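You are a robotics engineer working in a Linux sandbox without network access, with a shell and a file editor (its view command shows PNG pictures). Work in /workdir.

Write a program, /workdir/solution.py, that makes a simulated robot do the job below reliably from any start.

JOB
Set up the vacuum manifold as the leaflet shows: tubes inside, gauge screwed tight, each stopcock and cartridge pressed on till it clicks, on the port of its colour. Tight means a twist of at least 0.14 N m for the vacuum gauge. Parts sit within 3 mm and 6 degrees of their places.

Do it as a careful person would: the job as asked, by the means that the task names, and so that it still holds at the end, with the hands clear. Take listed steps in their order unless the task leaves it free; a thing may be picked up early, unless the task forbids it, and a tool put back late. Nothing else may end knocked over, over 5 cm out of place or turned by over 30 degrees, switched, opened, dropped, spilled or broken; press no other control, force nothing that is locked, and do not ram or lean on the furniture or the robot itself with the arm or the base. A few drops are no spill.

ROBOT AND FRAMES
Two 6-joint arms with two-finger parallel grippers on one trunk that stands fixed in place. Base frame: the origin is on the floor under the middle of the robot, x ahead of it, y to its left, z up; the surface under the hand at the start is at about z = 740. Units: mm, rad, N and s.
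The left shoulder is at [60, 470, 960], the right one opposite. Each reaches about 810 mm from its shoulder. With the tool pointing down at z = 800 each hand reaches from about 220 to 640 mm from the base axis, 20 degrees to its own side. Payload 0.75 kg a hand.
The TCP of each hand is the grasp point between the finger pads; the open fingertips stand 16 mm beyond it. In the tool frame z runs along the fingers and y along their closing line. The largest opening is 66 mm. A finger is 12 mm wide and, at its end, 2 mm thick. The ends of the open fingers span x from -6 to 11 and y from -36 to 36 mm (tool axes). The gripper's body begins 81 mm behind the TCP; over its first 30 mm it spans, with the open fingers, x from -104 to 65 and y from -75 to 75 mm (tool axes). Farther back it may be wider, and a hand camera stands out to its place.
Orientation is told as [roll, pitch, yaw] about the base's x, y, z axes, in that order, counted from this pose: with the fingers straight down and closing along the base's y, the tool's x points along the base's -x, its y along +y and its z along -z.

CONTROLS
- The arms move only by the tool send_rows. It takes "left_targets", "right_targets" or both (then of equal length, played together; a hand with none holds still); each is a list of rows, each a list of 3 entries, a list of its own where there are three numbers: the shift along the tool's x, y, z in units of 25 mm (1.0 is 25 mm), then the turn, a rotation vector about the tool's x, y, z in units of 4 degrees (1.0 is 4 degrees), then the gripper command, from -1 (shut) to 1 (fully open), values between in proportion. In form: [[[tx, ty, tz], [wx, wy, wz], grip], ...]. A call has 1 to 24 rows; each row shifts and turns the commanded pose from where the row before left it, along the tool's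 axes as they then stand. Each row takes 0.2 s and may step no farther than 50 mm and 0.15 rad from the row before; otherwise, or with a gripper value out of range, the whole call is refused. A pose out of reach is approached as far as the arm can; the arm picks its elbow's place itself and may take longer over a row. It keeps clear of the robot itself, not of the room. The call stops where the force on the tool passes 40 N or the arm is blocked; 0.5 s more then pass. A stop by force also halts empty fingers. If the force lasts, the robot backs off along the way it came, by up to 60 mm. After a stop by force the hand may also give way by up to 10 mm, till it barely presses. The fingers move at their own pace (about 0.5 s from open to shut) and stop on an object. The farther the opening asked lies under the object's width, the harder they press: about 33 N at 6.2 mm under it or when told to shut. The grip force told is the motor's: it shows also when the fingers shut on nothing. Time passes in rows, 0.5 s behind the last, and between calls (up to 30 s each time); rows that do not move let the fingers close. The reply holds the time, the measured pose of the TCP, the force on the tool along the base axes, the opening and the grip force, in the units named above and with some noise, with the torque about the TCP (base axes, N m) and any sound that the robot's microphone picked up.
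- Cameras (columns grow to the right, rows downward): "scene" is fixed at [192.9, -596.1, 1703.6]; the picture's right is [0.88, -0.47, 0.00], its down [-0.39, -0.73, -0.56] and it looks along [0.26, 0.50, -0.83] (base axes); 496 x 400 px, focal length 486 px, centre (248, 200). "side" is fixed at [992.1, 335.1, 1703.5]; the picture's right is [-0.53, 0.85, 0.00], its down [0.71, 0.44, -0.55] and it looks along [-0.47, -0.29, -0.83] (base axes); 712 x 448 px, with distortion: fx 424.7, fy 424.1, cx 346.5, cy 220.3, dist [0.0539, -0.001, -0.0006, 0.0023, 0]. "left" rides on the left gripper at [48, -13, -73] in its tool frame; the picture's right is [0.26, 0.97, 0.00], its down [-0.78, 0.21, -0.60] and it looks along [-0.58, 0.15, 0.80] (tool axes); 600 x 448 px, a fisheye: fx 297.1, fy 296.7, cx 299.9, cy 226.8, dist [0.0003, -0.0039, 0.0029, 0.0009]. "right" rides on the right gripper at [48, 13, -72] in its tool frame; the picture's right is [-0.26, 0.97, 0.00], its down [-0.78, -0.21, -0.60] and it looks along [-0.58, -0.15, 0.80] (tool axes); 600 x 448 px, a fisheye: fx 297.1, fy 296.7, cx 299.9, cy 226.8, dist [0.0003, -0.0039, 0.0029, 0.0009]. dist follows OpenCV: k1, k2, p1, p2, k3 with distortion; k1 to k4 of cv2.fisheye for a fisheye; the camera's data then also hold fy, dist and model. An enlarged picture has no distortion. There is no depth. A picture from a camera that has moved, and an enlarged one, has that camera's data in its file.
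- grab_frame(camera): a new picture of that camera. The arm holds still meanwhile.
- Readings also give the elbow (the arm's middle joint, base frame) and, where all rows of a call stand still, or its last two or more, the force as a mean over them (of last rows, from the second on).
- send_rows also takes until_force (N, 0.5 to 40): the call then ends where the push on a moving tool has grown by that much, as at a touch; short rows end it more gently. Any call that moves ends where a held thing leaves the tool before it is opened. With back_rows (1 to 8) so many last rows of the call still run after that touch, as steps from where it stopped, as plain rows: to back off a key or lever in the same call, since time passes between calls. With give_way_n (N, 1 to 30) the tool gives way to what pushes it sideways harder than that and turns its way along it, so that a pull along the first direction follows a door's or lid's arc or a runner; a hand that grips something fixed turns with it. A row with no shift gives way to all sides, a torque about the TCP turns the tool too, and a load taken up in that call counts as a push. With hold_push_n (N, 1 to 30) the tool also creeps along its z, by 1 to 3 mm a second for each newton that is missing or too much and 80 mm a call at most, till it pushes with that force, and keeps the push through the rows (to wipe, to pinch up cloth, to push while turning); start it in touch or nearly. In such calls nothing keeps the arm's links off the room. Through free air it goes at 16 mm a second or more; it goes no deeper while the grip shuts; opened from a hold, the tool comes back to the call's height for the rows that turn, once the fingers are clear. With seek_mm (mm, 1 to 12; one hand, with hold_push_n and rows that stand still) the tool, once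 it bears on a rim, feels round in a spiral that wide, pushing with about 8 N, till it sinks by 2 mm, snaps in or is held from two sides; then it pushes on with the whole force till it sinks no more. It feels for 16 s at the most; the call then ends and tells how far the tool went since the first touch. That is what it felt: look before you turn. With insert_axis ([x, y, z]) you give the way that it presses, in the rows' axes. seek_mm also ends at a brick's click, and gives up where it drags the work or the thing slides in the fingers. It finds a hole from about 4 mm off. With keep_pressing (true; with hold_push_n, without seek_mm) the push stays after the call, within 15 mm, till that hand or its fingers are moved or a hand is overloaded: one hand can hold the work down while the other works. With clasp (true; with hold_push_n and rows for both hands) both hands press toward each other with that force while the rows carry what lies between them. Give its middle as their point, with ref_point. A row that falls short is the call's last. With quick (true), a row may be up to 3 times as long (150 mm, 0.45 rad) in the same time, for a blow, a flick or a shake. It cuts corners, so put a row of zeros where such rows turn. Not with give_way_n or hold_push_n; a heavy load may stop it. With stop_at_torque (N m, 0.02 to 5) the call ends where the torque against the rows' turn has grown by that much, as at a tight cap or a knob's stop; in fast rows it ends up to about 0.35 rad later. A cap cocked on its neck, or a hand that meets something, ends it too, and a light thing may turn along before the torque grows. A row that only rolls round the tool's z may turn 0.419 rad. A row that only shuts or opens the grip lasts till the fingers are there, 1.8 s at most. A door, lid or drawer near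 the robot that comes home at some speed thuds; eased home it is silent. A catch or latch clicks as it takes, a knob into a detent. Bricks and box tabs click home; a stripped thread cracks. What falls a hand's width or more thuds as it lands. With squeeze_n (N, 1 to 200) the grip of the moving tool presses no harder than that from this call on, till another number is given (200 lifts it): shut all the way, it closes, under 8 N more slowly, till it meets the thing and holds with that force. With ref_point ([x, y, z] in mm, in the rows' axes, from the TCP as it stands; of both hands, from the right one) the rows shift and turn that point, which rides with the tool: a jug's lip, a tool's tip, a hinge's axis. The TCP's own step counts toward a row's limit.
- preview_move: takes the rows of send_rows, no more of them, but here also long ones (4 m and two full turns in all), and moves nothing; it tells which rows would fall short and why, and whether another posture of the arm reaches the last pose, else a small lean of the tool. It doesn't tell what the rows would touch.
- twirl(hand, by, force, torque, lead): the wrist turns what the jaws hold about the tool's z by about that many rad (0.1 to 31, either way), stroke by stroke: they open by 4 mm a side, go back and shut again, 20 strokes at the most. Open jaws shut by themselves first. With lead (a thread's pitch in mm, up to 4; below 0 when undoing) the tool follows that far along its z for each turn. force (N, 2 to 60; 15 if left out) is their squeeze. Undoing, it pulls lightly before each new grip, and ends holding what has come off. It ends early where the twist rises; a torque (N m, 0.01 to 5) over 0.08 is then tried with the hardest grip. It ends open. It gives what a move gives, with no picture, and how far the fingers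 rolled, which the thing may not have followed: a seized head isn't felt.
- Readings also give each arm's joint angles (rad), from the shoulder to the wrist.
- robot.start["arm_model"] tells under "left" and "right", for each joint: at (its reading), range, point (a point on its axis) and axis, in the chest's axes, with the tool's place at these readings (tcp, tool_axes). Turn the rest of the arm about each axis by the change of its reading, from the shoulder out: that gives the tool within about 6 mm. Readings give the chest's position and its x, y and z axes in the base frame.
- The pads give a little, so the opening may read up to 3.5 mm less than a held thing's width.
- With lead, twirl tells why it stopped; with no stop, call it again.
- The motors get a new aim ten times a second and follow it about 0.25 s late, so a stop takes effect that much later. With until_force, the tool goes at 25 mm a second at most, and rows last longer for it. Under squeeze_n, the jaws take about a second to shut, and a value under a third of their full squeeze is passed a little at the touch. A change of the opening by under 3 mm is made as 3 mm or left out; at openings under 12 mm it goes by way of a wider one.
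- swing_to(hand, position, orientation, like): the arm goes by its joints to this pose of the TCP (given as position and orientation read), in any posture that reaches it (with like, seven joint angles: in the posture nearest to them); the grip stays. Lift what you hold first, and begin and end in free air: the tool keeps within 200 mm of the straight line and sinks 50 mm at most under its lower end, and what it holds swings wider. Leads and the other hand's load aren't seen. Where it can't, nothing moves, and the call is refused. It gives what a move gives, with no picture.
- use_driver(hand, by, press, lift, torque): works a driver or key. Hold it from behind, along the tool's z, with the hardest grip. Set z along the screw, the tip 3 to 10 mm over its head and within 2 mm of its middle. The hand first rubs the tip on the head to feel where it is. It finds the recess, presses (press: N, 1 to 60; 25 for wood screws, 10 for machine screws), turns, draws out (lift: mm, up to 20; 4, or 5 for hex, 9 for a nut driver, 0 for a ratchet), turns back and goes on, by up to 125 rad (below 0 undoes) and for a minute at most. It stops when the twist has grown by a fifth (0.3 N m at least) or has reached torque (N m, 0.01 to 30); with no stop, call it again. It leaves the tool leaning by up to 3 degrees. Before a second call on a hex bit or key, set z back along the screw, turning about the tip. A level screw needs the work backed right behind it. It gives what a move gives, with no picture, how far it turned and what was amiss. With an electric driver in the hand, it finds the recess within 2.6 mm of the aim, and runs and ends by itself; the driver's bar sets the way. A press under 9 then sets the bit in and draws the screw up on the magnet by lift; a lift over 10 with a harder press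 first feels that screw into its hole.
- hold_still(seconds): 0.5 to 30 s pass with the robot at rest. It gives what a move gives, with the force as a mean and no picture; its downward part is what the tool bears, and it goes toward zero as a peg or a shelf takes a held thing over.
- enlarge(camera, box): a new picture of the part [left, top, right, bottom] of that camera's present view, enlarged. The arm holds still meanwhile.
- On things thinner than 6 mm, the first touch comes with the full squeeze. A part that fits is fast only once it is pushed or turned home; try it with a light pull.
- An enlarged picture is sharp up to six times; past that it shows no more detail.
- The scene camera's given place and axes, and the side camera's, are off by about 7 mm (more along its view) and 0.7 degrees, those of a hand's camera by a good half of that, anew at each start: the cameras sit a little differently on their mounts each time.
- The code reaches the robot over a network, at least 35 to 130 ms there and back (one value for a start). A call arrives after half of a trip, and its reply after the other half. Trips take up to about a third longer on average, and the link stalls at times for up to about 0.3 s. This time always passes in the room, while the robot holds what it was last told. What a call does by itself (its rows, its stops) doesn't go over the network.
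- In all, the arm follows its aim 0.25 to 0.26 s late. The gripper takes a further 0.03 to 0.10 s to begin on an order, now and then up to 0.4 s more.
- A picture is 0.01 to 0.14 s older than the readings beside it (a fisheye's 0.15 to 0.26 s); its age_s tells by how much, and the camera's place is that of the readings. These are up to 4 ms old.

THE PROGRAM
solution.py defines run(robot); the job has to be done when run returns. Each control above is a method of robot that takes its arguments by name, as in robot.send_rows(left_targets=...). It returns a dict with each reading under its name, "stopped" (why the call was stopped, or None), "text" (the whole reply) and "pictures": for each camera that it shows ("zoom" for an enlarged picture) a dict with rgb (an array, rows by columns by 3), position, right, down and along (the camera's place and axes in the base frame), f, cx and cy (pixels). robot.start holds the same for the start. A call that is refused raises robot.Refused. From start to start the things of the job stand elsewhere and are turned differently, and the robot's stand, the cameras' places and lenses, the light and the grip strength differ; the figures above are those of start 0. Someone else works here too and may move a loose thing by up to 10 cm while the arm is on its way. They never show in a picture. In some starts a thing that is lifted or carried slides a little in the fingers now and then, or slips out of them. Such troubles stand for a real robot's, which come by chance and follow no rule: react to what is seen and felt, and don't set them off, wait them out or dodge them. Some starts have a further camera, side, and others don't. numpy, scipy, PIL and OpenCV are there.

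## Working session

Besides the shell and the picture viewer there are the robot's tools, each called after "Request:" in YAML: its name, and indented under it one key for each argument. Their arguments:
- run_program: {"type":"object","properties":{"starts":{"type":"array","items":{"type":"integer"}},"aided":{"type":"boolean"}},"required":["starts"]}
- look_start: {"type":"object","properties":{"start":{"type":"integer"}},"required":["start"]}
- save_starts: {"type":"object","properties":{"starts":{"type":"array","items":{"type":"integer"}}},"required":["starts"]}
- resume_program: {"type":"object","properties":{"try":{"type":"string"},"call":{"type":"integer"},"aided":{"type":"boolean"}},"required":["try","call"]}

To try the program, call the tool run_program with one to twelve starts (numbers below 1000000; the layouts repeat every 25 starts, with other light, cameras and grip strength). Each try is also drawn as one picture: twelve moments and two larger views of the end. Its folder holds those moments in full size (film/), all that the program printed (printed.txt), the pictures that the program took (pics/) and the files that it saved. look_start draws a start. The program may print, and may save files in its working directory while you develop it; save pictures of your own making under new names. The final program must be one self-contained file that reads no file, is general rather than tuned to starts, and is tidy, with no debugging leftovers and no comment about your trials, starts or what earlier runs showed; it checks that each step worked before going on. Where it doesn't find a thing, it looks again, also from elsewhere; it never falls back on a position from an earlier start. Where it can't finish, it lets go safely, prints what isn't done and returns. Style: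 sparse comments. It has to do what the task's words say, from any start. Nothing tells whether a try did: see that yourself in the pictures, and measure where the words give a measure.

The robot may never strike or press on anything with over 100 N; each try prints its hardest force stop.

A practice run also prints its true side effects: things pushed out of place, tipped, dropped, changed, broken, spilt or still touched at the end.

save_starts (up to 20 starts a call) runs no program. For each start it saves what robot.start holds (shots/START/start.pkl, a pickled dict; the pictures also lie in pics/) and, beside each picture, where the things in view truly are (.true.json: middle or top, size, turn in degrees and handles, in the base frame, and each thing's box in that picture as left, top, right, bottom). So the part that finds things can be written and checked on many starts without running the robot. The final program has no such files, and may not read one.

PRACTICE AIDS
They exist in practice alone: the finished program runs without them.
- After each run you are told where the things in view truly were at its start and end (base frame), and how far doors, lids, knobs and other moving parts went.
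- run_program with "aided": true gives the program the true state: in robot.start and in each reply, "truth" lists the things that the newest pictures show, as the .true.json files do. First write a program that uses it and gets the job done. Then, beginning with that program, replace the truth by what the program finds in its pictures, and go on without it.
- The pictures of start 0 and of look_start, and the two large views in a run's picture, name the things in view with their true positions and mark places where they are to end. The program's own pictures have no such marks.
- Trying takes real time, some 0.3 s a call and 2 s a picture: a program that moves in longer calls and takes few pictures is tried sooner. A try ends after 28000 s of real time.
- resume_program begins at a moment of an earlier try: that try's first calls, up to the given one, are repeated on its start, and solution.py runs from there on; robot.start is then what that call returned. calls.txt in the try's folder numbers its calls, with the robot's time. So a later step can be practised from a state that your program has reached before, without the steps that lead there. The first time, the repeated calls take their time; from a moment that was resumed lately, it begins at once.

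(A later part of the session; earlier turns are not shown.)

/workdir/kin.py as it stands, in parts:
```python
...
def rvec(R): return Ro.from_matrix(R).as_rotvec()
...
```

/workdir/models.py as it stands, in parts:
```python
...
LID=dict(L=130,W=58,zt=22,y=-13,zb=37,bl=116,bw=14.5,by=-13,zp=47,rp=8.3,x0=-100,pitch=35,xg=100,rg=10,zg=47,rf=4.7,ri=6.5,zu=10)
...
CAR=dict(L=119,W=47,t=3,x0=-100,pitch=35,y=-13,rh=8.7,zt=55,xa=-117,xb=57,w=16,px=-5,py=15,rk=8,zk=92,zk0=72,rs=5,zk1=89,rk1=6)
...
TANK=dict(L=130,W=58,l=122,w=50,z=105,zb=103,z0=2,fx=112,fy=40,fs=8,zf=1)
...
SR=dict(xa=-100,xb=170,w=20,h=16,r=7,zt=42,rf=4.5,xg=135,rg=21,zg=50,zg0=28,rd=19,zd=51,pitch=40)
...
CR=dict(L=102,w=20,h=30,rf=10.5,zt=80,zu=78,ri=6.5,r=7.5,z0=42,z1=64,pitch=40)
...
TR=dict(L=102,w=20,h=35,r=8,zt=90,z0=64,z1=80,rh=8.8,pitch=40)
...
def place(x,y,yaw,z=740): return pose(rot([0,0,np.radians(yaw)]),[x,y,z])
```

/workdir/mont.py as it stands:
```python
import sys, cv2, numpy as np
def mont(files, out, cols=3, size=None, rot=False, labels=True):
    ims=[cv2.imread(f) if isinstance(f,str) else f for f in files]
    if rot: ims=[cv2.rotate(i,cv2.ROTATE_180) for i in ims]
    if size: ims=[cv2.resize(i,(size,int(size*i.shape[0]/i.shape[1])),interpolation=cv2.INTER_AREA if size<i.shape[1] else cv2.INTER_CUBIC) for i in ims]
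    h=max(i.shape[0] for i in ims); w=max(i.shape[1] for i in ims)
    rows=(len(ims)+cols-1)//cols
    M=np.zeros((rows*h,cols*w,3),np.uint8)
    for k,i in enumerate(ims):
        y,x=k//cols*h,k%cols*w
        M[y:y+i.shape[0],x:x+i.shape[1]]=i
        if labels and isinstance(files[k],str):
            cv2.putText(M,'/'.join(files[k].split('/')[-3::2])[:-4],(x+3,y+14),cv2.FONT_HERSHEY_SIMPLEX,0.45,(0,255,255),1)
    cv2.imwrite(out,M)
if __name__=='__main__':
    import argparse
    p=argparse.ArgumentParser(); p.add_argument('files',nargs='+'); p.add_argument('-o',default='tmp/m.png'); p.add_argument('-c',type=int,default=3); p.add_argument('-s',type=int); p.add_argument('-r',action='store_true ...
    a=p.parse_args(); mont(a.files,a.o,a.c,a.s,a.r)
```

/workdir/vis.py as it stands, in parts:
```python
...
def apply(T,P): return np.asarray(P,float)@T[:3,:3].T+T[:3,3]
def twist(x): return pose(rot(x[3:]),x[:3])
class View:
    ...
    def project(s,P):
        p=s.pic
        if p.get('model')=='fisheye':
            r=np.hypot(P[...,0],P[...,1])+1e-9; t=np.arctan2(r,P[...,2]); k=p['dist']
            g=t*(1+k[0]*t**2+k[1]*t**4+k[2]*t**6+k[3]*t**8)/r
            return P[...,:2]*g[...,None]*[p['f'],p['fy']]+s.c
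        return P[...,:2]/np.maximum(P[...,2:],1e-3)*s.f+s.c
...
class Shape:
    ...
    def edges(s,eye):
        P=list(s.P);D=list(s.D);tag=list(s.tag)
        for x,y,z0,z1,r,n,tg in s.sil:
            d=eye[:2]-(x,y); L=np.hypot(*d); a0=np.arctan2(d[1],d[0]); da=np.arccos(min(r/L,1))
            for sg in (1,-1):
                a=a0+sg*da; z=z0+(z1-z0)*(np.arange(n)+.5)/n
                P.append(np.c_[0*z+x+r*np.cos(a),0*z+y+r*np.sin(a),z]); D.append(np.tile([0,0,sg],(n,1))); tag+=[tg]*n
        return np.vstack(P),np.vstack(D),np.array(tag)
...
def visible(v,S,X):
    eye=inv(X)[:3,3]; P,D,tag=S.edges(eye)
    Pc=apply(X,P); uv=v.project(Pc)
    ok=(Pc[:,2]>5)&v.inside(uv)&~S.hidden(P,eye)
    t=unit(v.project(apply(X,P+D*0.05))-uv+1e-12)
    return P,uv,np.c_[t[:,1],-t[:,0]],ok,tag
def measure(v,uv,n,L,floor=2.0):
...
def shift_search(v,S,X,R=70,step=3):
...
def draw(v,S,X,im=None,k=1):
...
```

View /workdir/tmp/a.png

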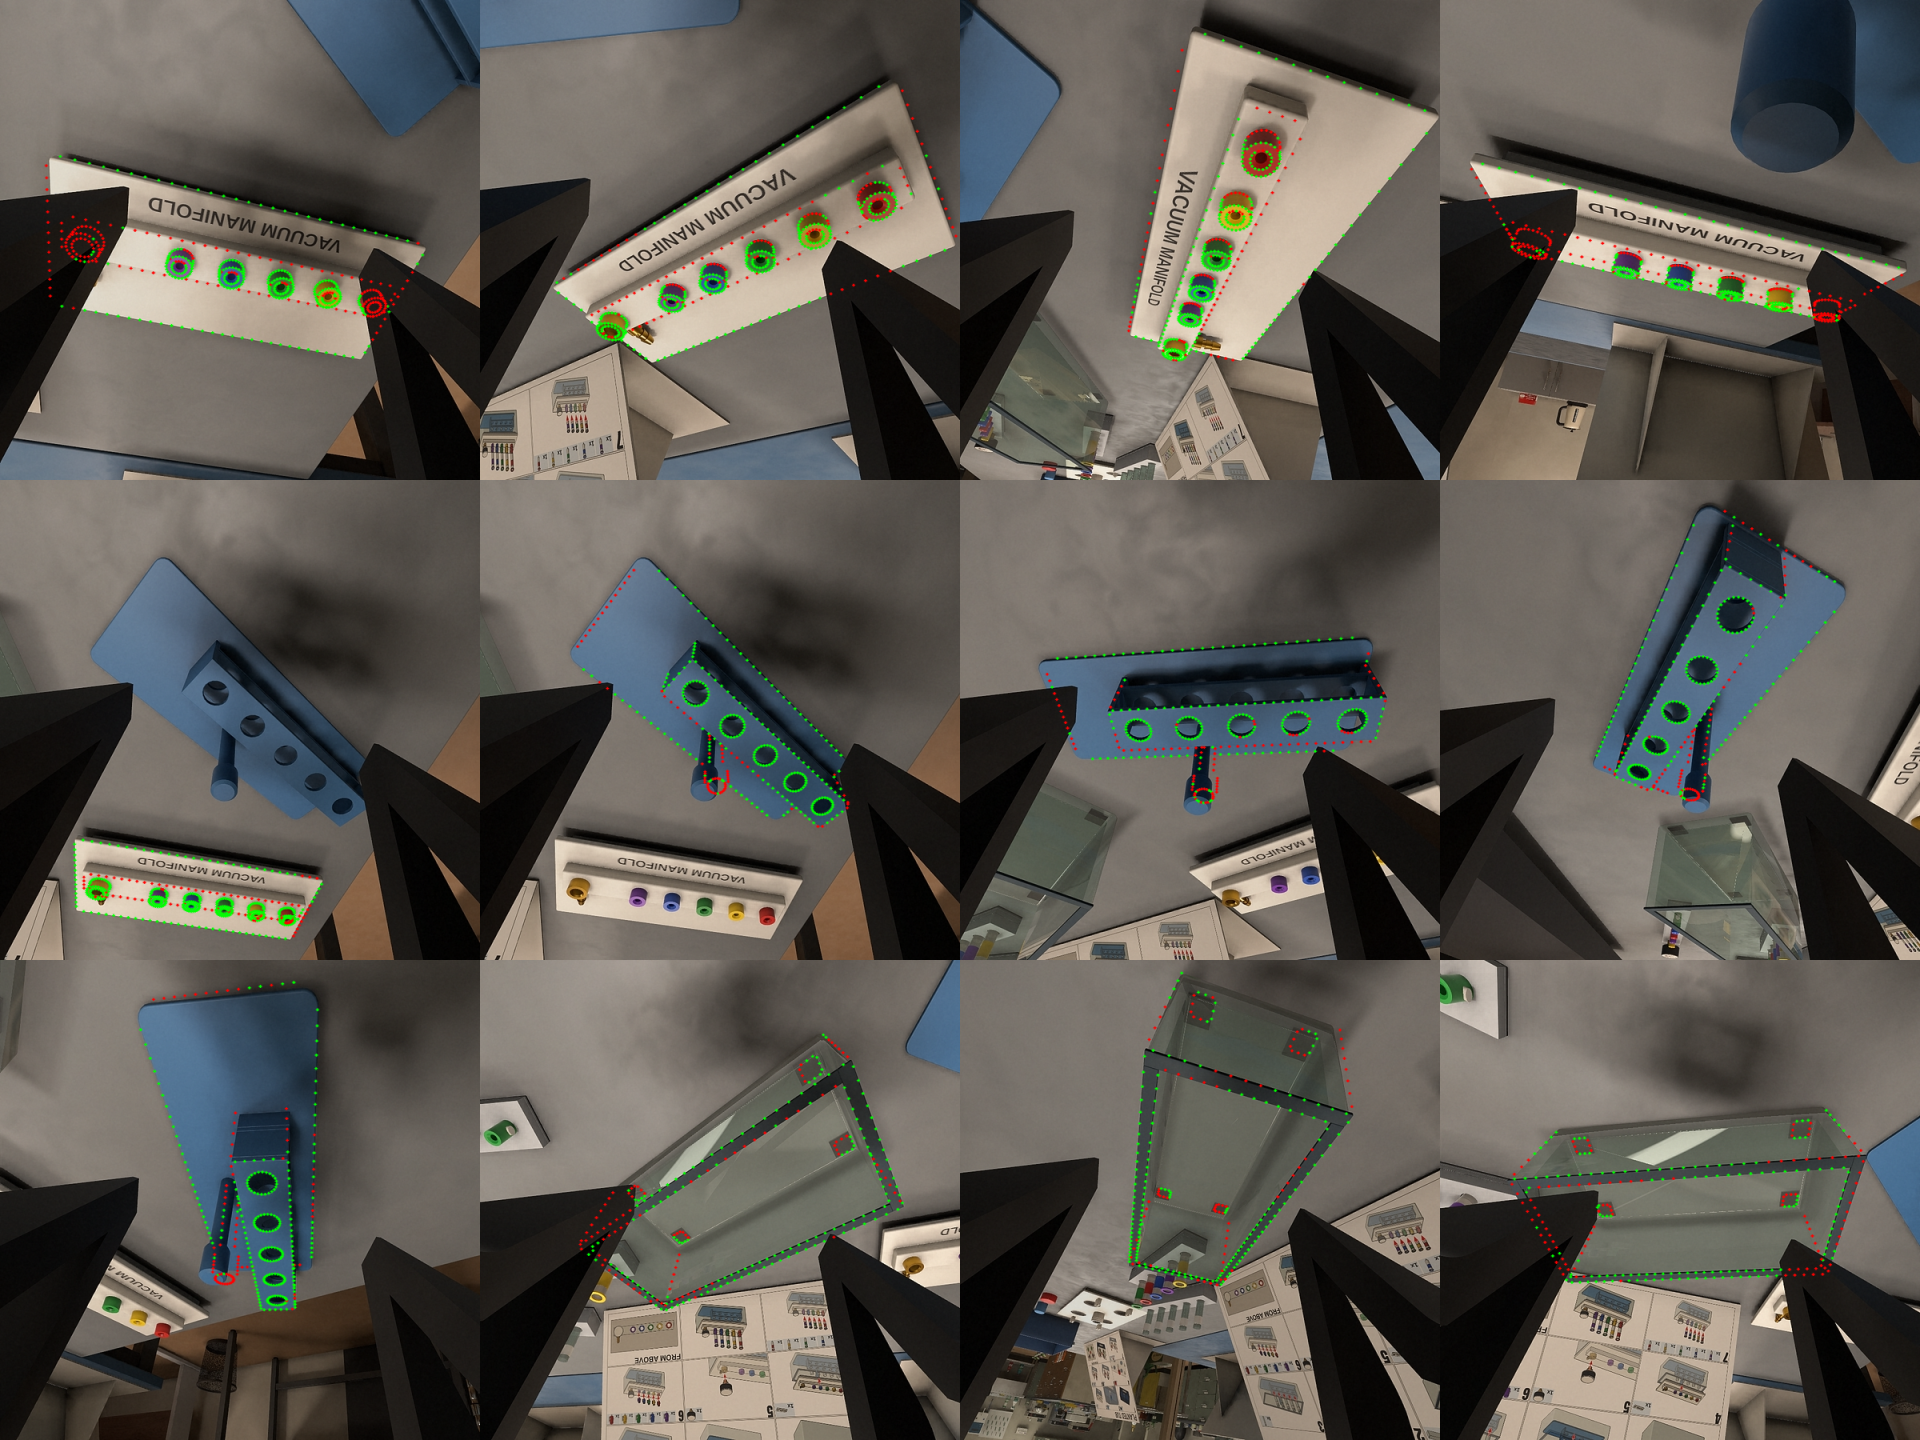

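View /workdir/tmp/b.png

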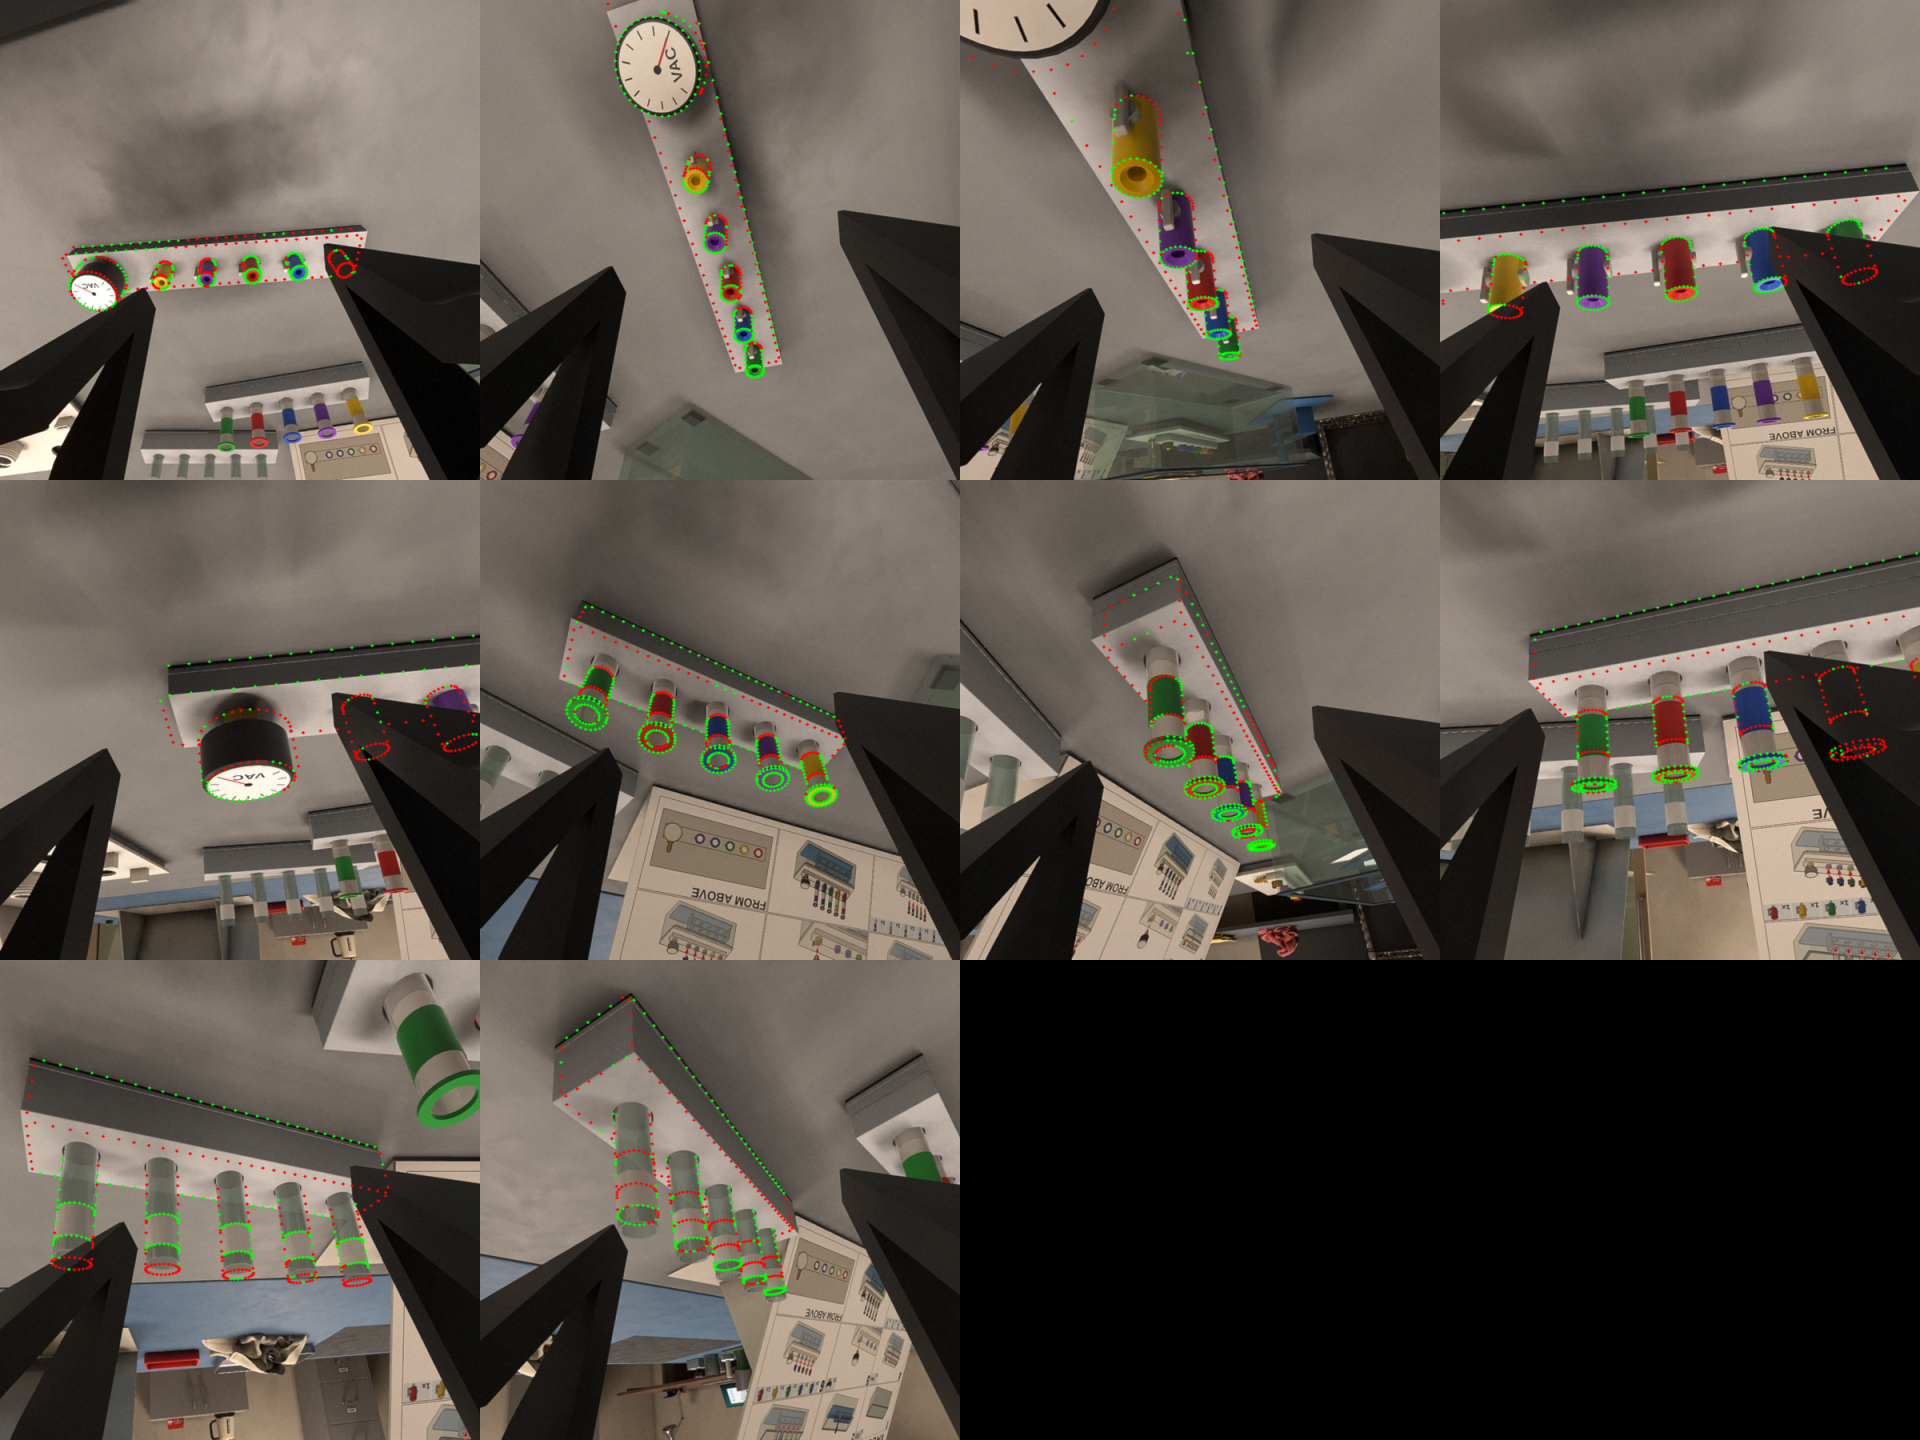

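```bash
cd /workdir; cat > ba.py <<'EOF'
import pickle, json
from models import *
from mont import mont
np.set_printoptions(precision=2,suppress=True,linewidth=200)
def load(f):
    d=json.load(open(f+'.json')); d={k:np.array(v) if isinstance(v,list) else v for k,v in d.items()}; d['rgb']=cv2.imread(f+'.png')[...,::-1].copy(); return d
def darkmask(v):
    m=(v.rgb.max(-1)<42).astype(np.uint8); m=cv2.morphologyEx(m,cv2.MORPH_OPEN,np.ones((7,7)))
    n,l=cv2.connectedComponents(m); keep=set(l[-1])|set(l[200:,0])|set(l[200:,-1]); keep.discard(0)
    v.mask=cv2.dilate(np.isin(l,list(keep)).astype(np.uint8),np.ones((13,13)))>0
def bundle(fn,p,fixed,views,Xs,Ls=(14,14,10,10,8,8,6,6,4,4,3,3,3,2,2)):
    p=dict(p); keys=[k for k in p if k not in fixed]; nk=len(keys); Xs=[X.copy() for X in Xs]
    for L in Ls:
        S=fn(p); Sd=[fn({**p,k:p[k]+1e-3}) for k in keys]
        N=nk+6*len(views); H=np.eye(N)*1e-3; b=np.zeros(N); H[:nk,:nk]+=np.eye(nk)*0.5; st={}
        for j,(v,X) in enumerate(zip(views,Xs)):
            P,uv,n,ok,tag=visible(v,S,X); eye=inv(X)[:3,3]
            P,uv,n=P[ok],uv[ok],n[ok]; r,g=measure(v,uv,n,L)
            Jm=np.zeros((len(P),N))
            for i,s in enumerate(Sd): Jm[:,i]=((v.project(apply(X,s.edges(eye)[0][ok]))-uv)*n).sum(1)/1e-3
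            for i,e in enumerate(np.eye(6)): Jm[:,nk+6*j+i]=((v.project(apply(X@twist(e*1e-4),P))-uv)*n).sum(1)/1e-4
            c=max(L/2.5,0.6); w=(g>0)/(1+(r/c)**2)**2
            H+=Jm.T@(w[:,None]*Jm); b+=Jm.T@(w*r)
            for t,rr,gg in zip(tag[ok],r,g): st.setdefault(t,[]).append((rr,gg))
        d=np.linalg.solve(H,b)
        for i,k in enumerate(keys): p[k]+=d[i]
        Xs=[X@twist(d[nk+6*j:nk+6*j+6]) for j,X in enumerate(Xs)]
    sd=np.sqrt(np.diag(np.linalg.inv(H)))*0.4
    print(', '.join(f'{k}={p[k]:.2f}'+(f'({sd[keys.index(k)]:.2f})' if k in keys else '') for k in p))
    print('   '+' '.join(f'{t}:{np.mean([(g>0)&(abs(r)<1) for r,g in a]):.2f}' for t,a in st.items()))
    return p,Xs
EOF
cat > t.py <<'EOF'
from ba import *
s,log=pickle.load(open('runs/006_start0/log.pkl','rb'))
init=pickle.load(open('tmp/init.pkl','rb'))
Ws=[place(621,362,-88),place(404,356,-118),place(463,67,-68),place(357,-212,-98),place(557,-203,-89),place(663,-336,-104)]
LID.update(zb=38,zt=22,zu=18,y=-14,by=-14); CAR.update(y=-22,zt=50,px=-8,py=10,zk0=68); TANK.update(fx=110,fy=38,fs=9)
SR.update(w=22,xa=-104,xb=168,h=15); CR.update(L=104,w=22,h=26,z0=40,z1=62); TR.update(L=104,w=22,h=36,z0=66,z1=82)
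cfg=[(lid,LID,['pitch','zp','zu','W','x0','y']),(carrier,CAR,['pitch','zk','x0','y','zk0','zk1','zt']),(tank,TANK,['L','z','z0','zb']),(srack,SR,['pitch','zt','zg']),(crack,CR,['pitch','zt']),(track,TR,['pitch','zt'])]
cfg[0][2].remove('y'); cfg[0][2].remove('x0');cfg[1][2].remove('y'); cfg[1][2].remove('x0');cfg[1][2].remove('zt')
extra={0:[19],1:[20,10],2:[21,14],3:[13,15,16],4:[17],5:[18]}
ims=[]
for k,(fn,p,fx) in enumerate(cfg):
    views=[];Xs=[]
    for kk,i,X in init:
        if kk==k:
            v=View(log[i][3][1]); darkmask(v)
            X,_=shift_search(v,fn(p),inv(v.T)@Ws[k]); views.append(v); Xs.append(X)
            for pic in log[i][3][2:]:
                v=View(pic); darkmask(v); views.append(v); Xs.append(X)
    for e in extra[k]:
        v=View(load(f'runs/003_start0/pics/{e:03d}_zoom')); darkmask(v); X,sc=shift_search(v,fn(p),inv(v.T)@Ws[k],R=130)
        views.append(v); Xs.append(X)
    p,Xs=bundle(fn,p,fx,views,Xs)
    mont([draw(v,fn(p),X) for v,X in zip(views,Xs)],f'tmp/ba{k}.png',cols=4,size=500)
    for v,X in zip(views,Xs):
        Tc=Ws[k]@inv(X); print('     ',Tc[:3,3]-v.T[:3,3],np.degrees(rvec(Tc[:3,:3]@v.T[:3,:3].T)))
EOF
time python3 t.py
```

```text
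L=129.94(0.04), W=58.00, zt=20.86(0.04), y=-15.04(0.03), zb=35.79(0.03), bl=117.31(0.06), bw=14.67(0.02), by=-15.55(0.03), zp=47.00, rp=8.37(0.01), x0=-100.07(0.05), pitch=35.00, xg=100.06(0.05), rg=9.90(0.03), zg=46.85(0.05), rf=4.61(0.01), ri=6.58(0.04), zu=18.00
   plate:1.00 bar:0.70 pt:0.93 pb:0.99 pf:0.90 ps:0.99 gt:0.96 gb:0.98 gi:0.92 :0.88
      [-3.43 -3.43  1.47] [ 0.02 -0.08  1.98]
      [-3.44 -1.39  1.44] [0.04 0.65 1.82]
      [-2.87 -0.04  1.67] [0.59 1.21 1.6 ]
      [-1.1  -4.79  1.68] [-1.65  0.1   1.01]
      [-2.48 -3.47  2.49] [-0.06  0.08  1.92]
      [ 3.75 -0.2   0.39] [-0.03  0.57 -0.06]
L=118.80(0.05), W=46.74(0.03), t=4.84(0.11), x0=-99.85(0.05), pitch=35.00, y=-15.24(0.04), rh=8.71(0.01), zt=51.22(0.07), xa=-116.79(0.06), xb=57.00(0.06), w=15.95(0.02), px=-3.15(0.08), py=16.35(0.06), rk=5.86(0.07), zk=92.00, zk0=68.00, rs=5.76(0.05), zk1=89.00, rk1=6.24(0.05)
   base:0.87 top:0.85 posts:0.88 hole:0.91 cap:0.34 knob:0.29 stem:0.31
      [-3.04 -2.65  3.6 ] [-0.24 -0.04  2.05]
      [-3.71 -1.21  2.95] [-0.07  0.61  1.95]
      [-2.76  0.81  3.42] [0.95 1.09 1.77]
      [-1.44 -4.32  2.55] [-0.79 -1.07  1.78]
      [-4.82 -4.14  8.59] [ 0.2  -0.02 -0.1 ]
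      [ 44.99 -25.41 -19.4 ] [5.03 7.49 2.22]
L=130.00, W=58.14(0.03), l=121.40(0.03), w=49.05(0.03), z=105.00, zb=103.00, z0=2.00, fx=109.95(0.04), fy=39.79(0.04), fs=10.07(0.02), zf=1.47(0.10)
   out:0.97 in:0.97 post:0.13 foot:0.92
      [ 2.98 -2.16  9.01] [-0.74  2.12  2.24]
      [-2.57 -1.35  1.64] [0.11 1.2  1.63]
      [-1.1  -1.74  2.71] [-0.83  0.16  2.02]
      [-6.44 -1.53  3.54] [ 0.09  0.03 -0.01]
      [ 0.06 -2.2   3.67] [-0.38  0.19  2.26]
xa=-103.13(0.04), xb=167.10(0.06), w=22.03(0.01), h=15.91(0.01), r=6.96(0.00), zt=42.00, rf=4.50(0.57), xg=136.93(0.04), rg=19.93(0.02), zg=50.00, zg0=29.99(0.04), rd=18.06(0.01), zd=50.44(0.04), pitch=40.00
   top:0.96 bot:0.87 st:0.92 sb:0.79 dial:0.97 gb:0.85 ss:0.79 gs:0.91
      [-5.53 -0.27  4.41] [ 0.62 -0.92  2.24]
      [ 0.24 -5.3   4.56] [ 0.14 -0.55  2.23]
      [ -3.   -10.36   2.31] [-1.23 -1.06  1.76]
      [-3.07 -9.45  0.57] [-1.06 -1.57  1.88]
      [-8.96 -3.35  2.45] [-1.9  -0.07  1.91]
      [-9.76 -2.86  0.82] [-2.04 -0.71  1.79]
      [-9.99 -2.05  2.32] [-2.   -0.57  1.8 ]
      [-10.24  -2.63   1.72] [-1.92 -0.81  2.  ]
      [-1.62 -3.37  2.21] [-0.28 -0.1   2.02]
      [-6.87  2.11  2.99] [-0.13 -1.44  1.91]
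      [-6.38  0.46  2.62] [ 0.13 -1.37  1.94]
L=105.10(0.03), w=22.00(0.01), h=27.58(0.02), rf=10.46(0.01), zt=80.00, zu=78.03(0.01), ri=6.67(0.01), r=7.84(0.01), z0=43.91(0.02), z1=64.08(0.03), pitch=40.00
   top:0.98 bot:1.00 :0.82 ft:0.93 fu:0.96 fi:0.94 b0:0.98 b1:0.27 bs:0.93
      [-5.78 -2.1   2.98] [-0.35 -1.34  2.27]
      [-2.41 -7.36  1.14] [-1.   -1.68  1.77]
      [-2.06 -7.28  0.95] [-0.91 -1.56  1.83]
      [-11.76  -1.45   0.83] [-2.27  0.1   1.85]
      [-11.7   -1.63   0.61] [-2.25  0.01  1.92]
      [-5.96  2.42  3.53] [-0.03 -1.29  2.06]
L=105.04(0.04), w=21.97(0.02), h=32.56(0.02), r=7.98(0.01), zt=90.00, z0=66.85(0.01), z1=83.22(0.01), rh=8.80(0.57), pitch=40.00
   top:0.95 bot:0.92 :0.87 tt:0.68 b0:0.83 b1:0.95 ts:0.59
      [-8.11 -0.58  1.7 ] [-1.16 -1.32  1.94]
      [-7.88 -1.08  1.73] [-1.06 -1.3   2.05]
      [-5.33 -6.72  1.39] [-1.42 -0.96  1.4 ]
      [-4.86 -6.04 -0.18] [-1.3  -1.26  1.42]
      [-5.67  3.27  4.37] [ 0.06 -1.25  1.83]
real	0m18.686s
user	0m20.766s
sys	0m0.804s
```

View /workdir/tmp/ba1.png

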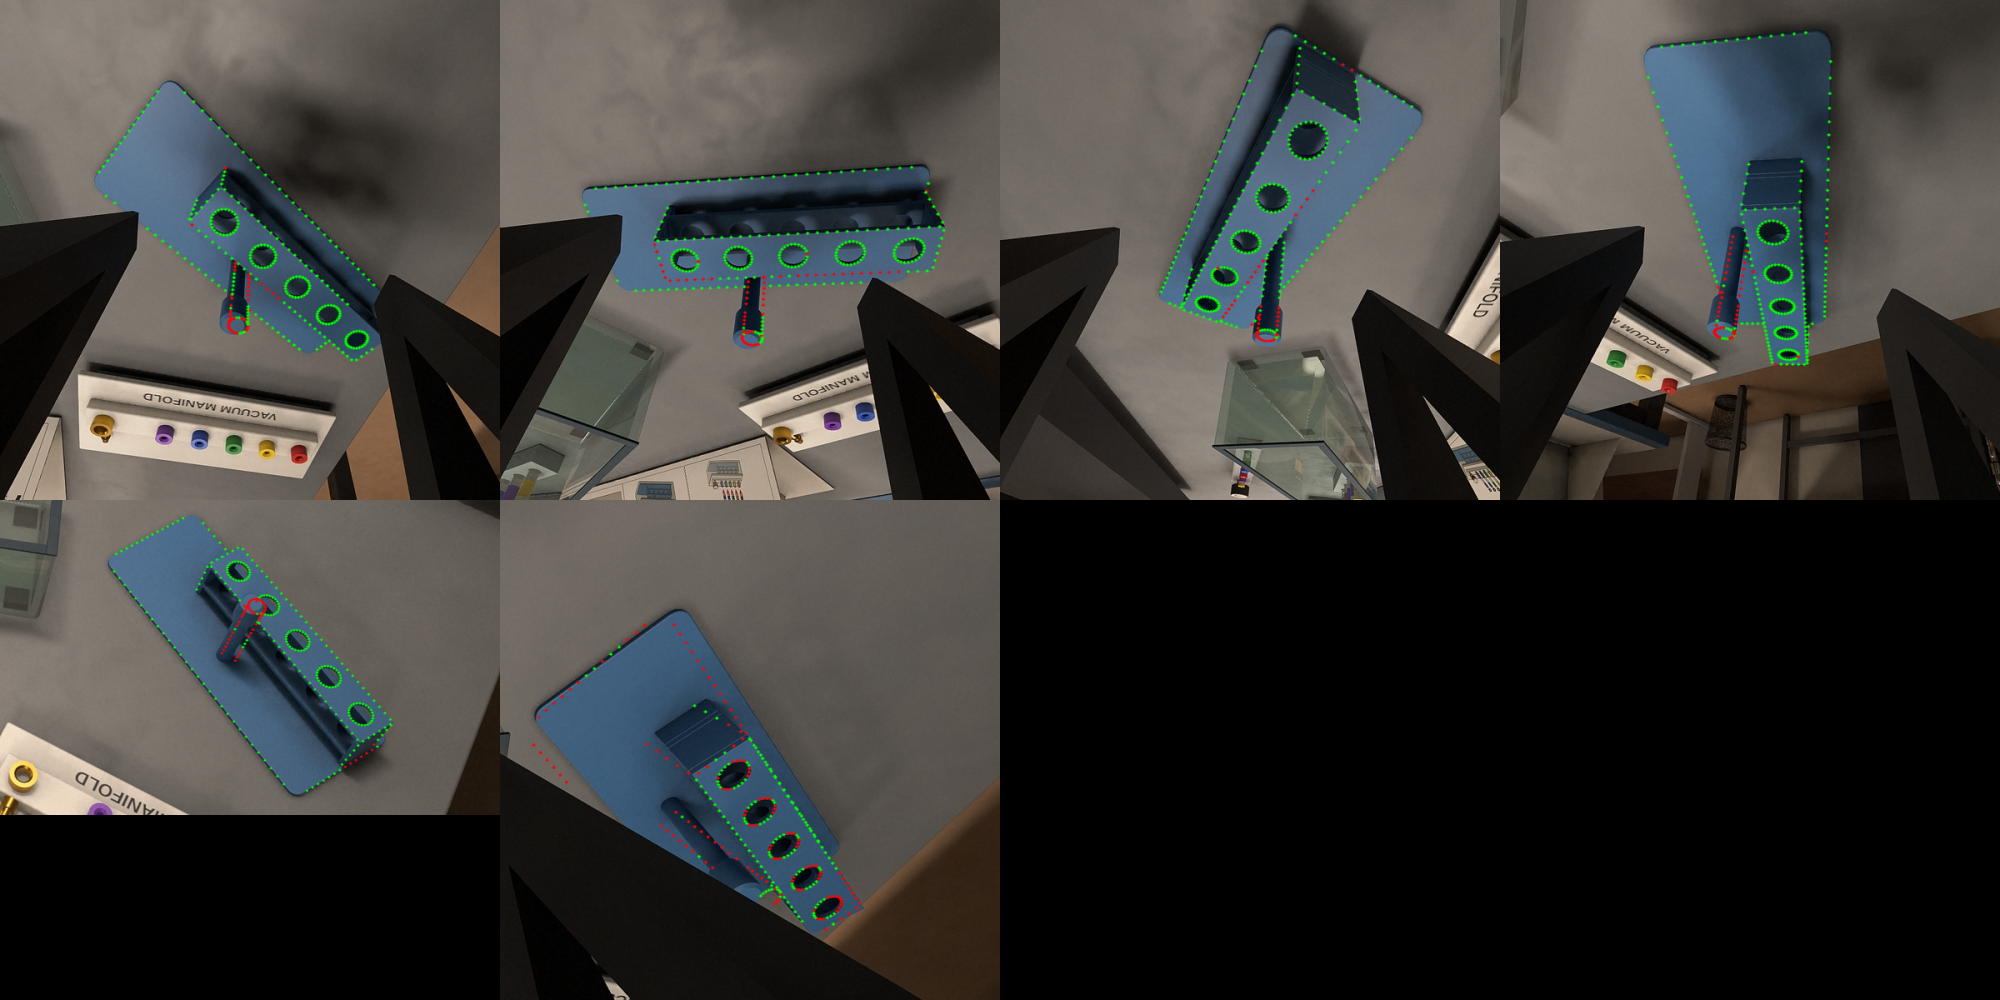

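```bash
cd /workdir; cat > t2.py <<'EOF'
from ba import *
s,log=pickle.load(open('runs/006_start0/log.pkl','rb'))
ims=[log[i][3][2]['rgb'][...,::-1].copy() for i in (14,15,18,19)]+[log[3][3][1]['rgb'][...,::-1].copy(),cv2.resize(log[5][3][1]['rgb'][180:480,130:430,::-1],None,fx=2,fy=2,interpolation=cv2.INTER_CUBIC)]
mont(ims,'tmp/a.png',cols=3)
EOF
python3 t2.py
```

```text
(no output)
```

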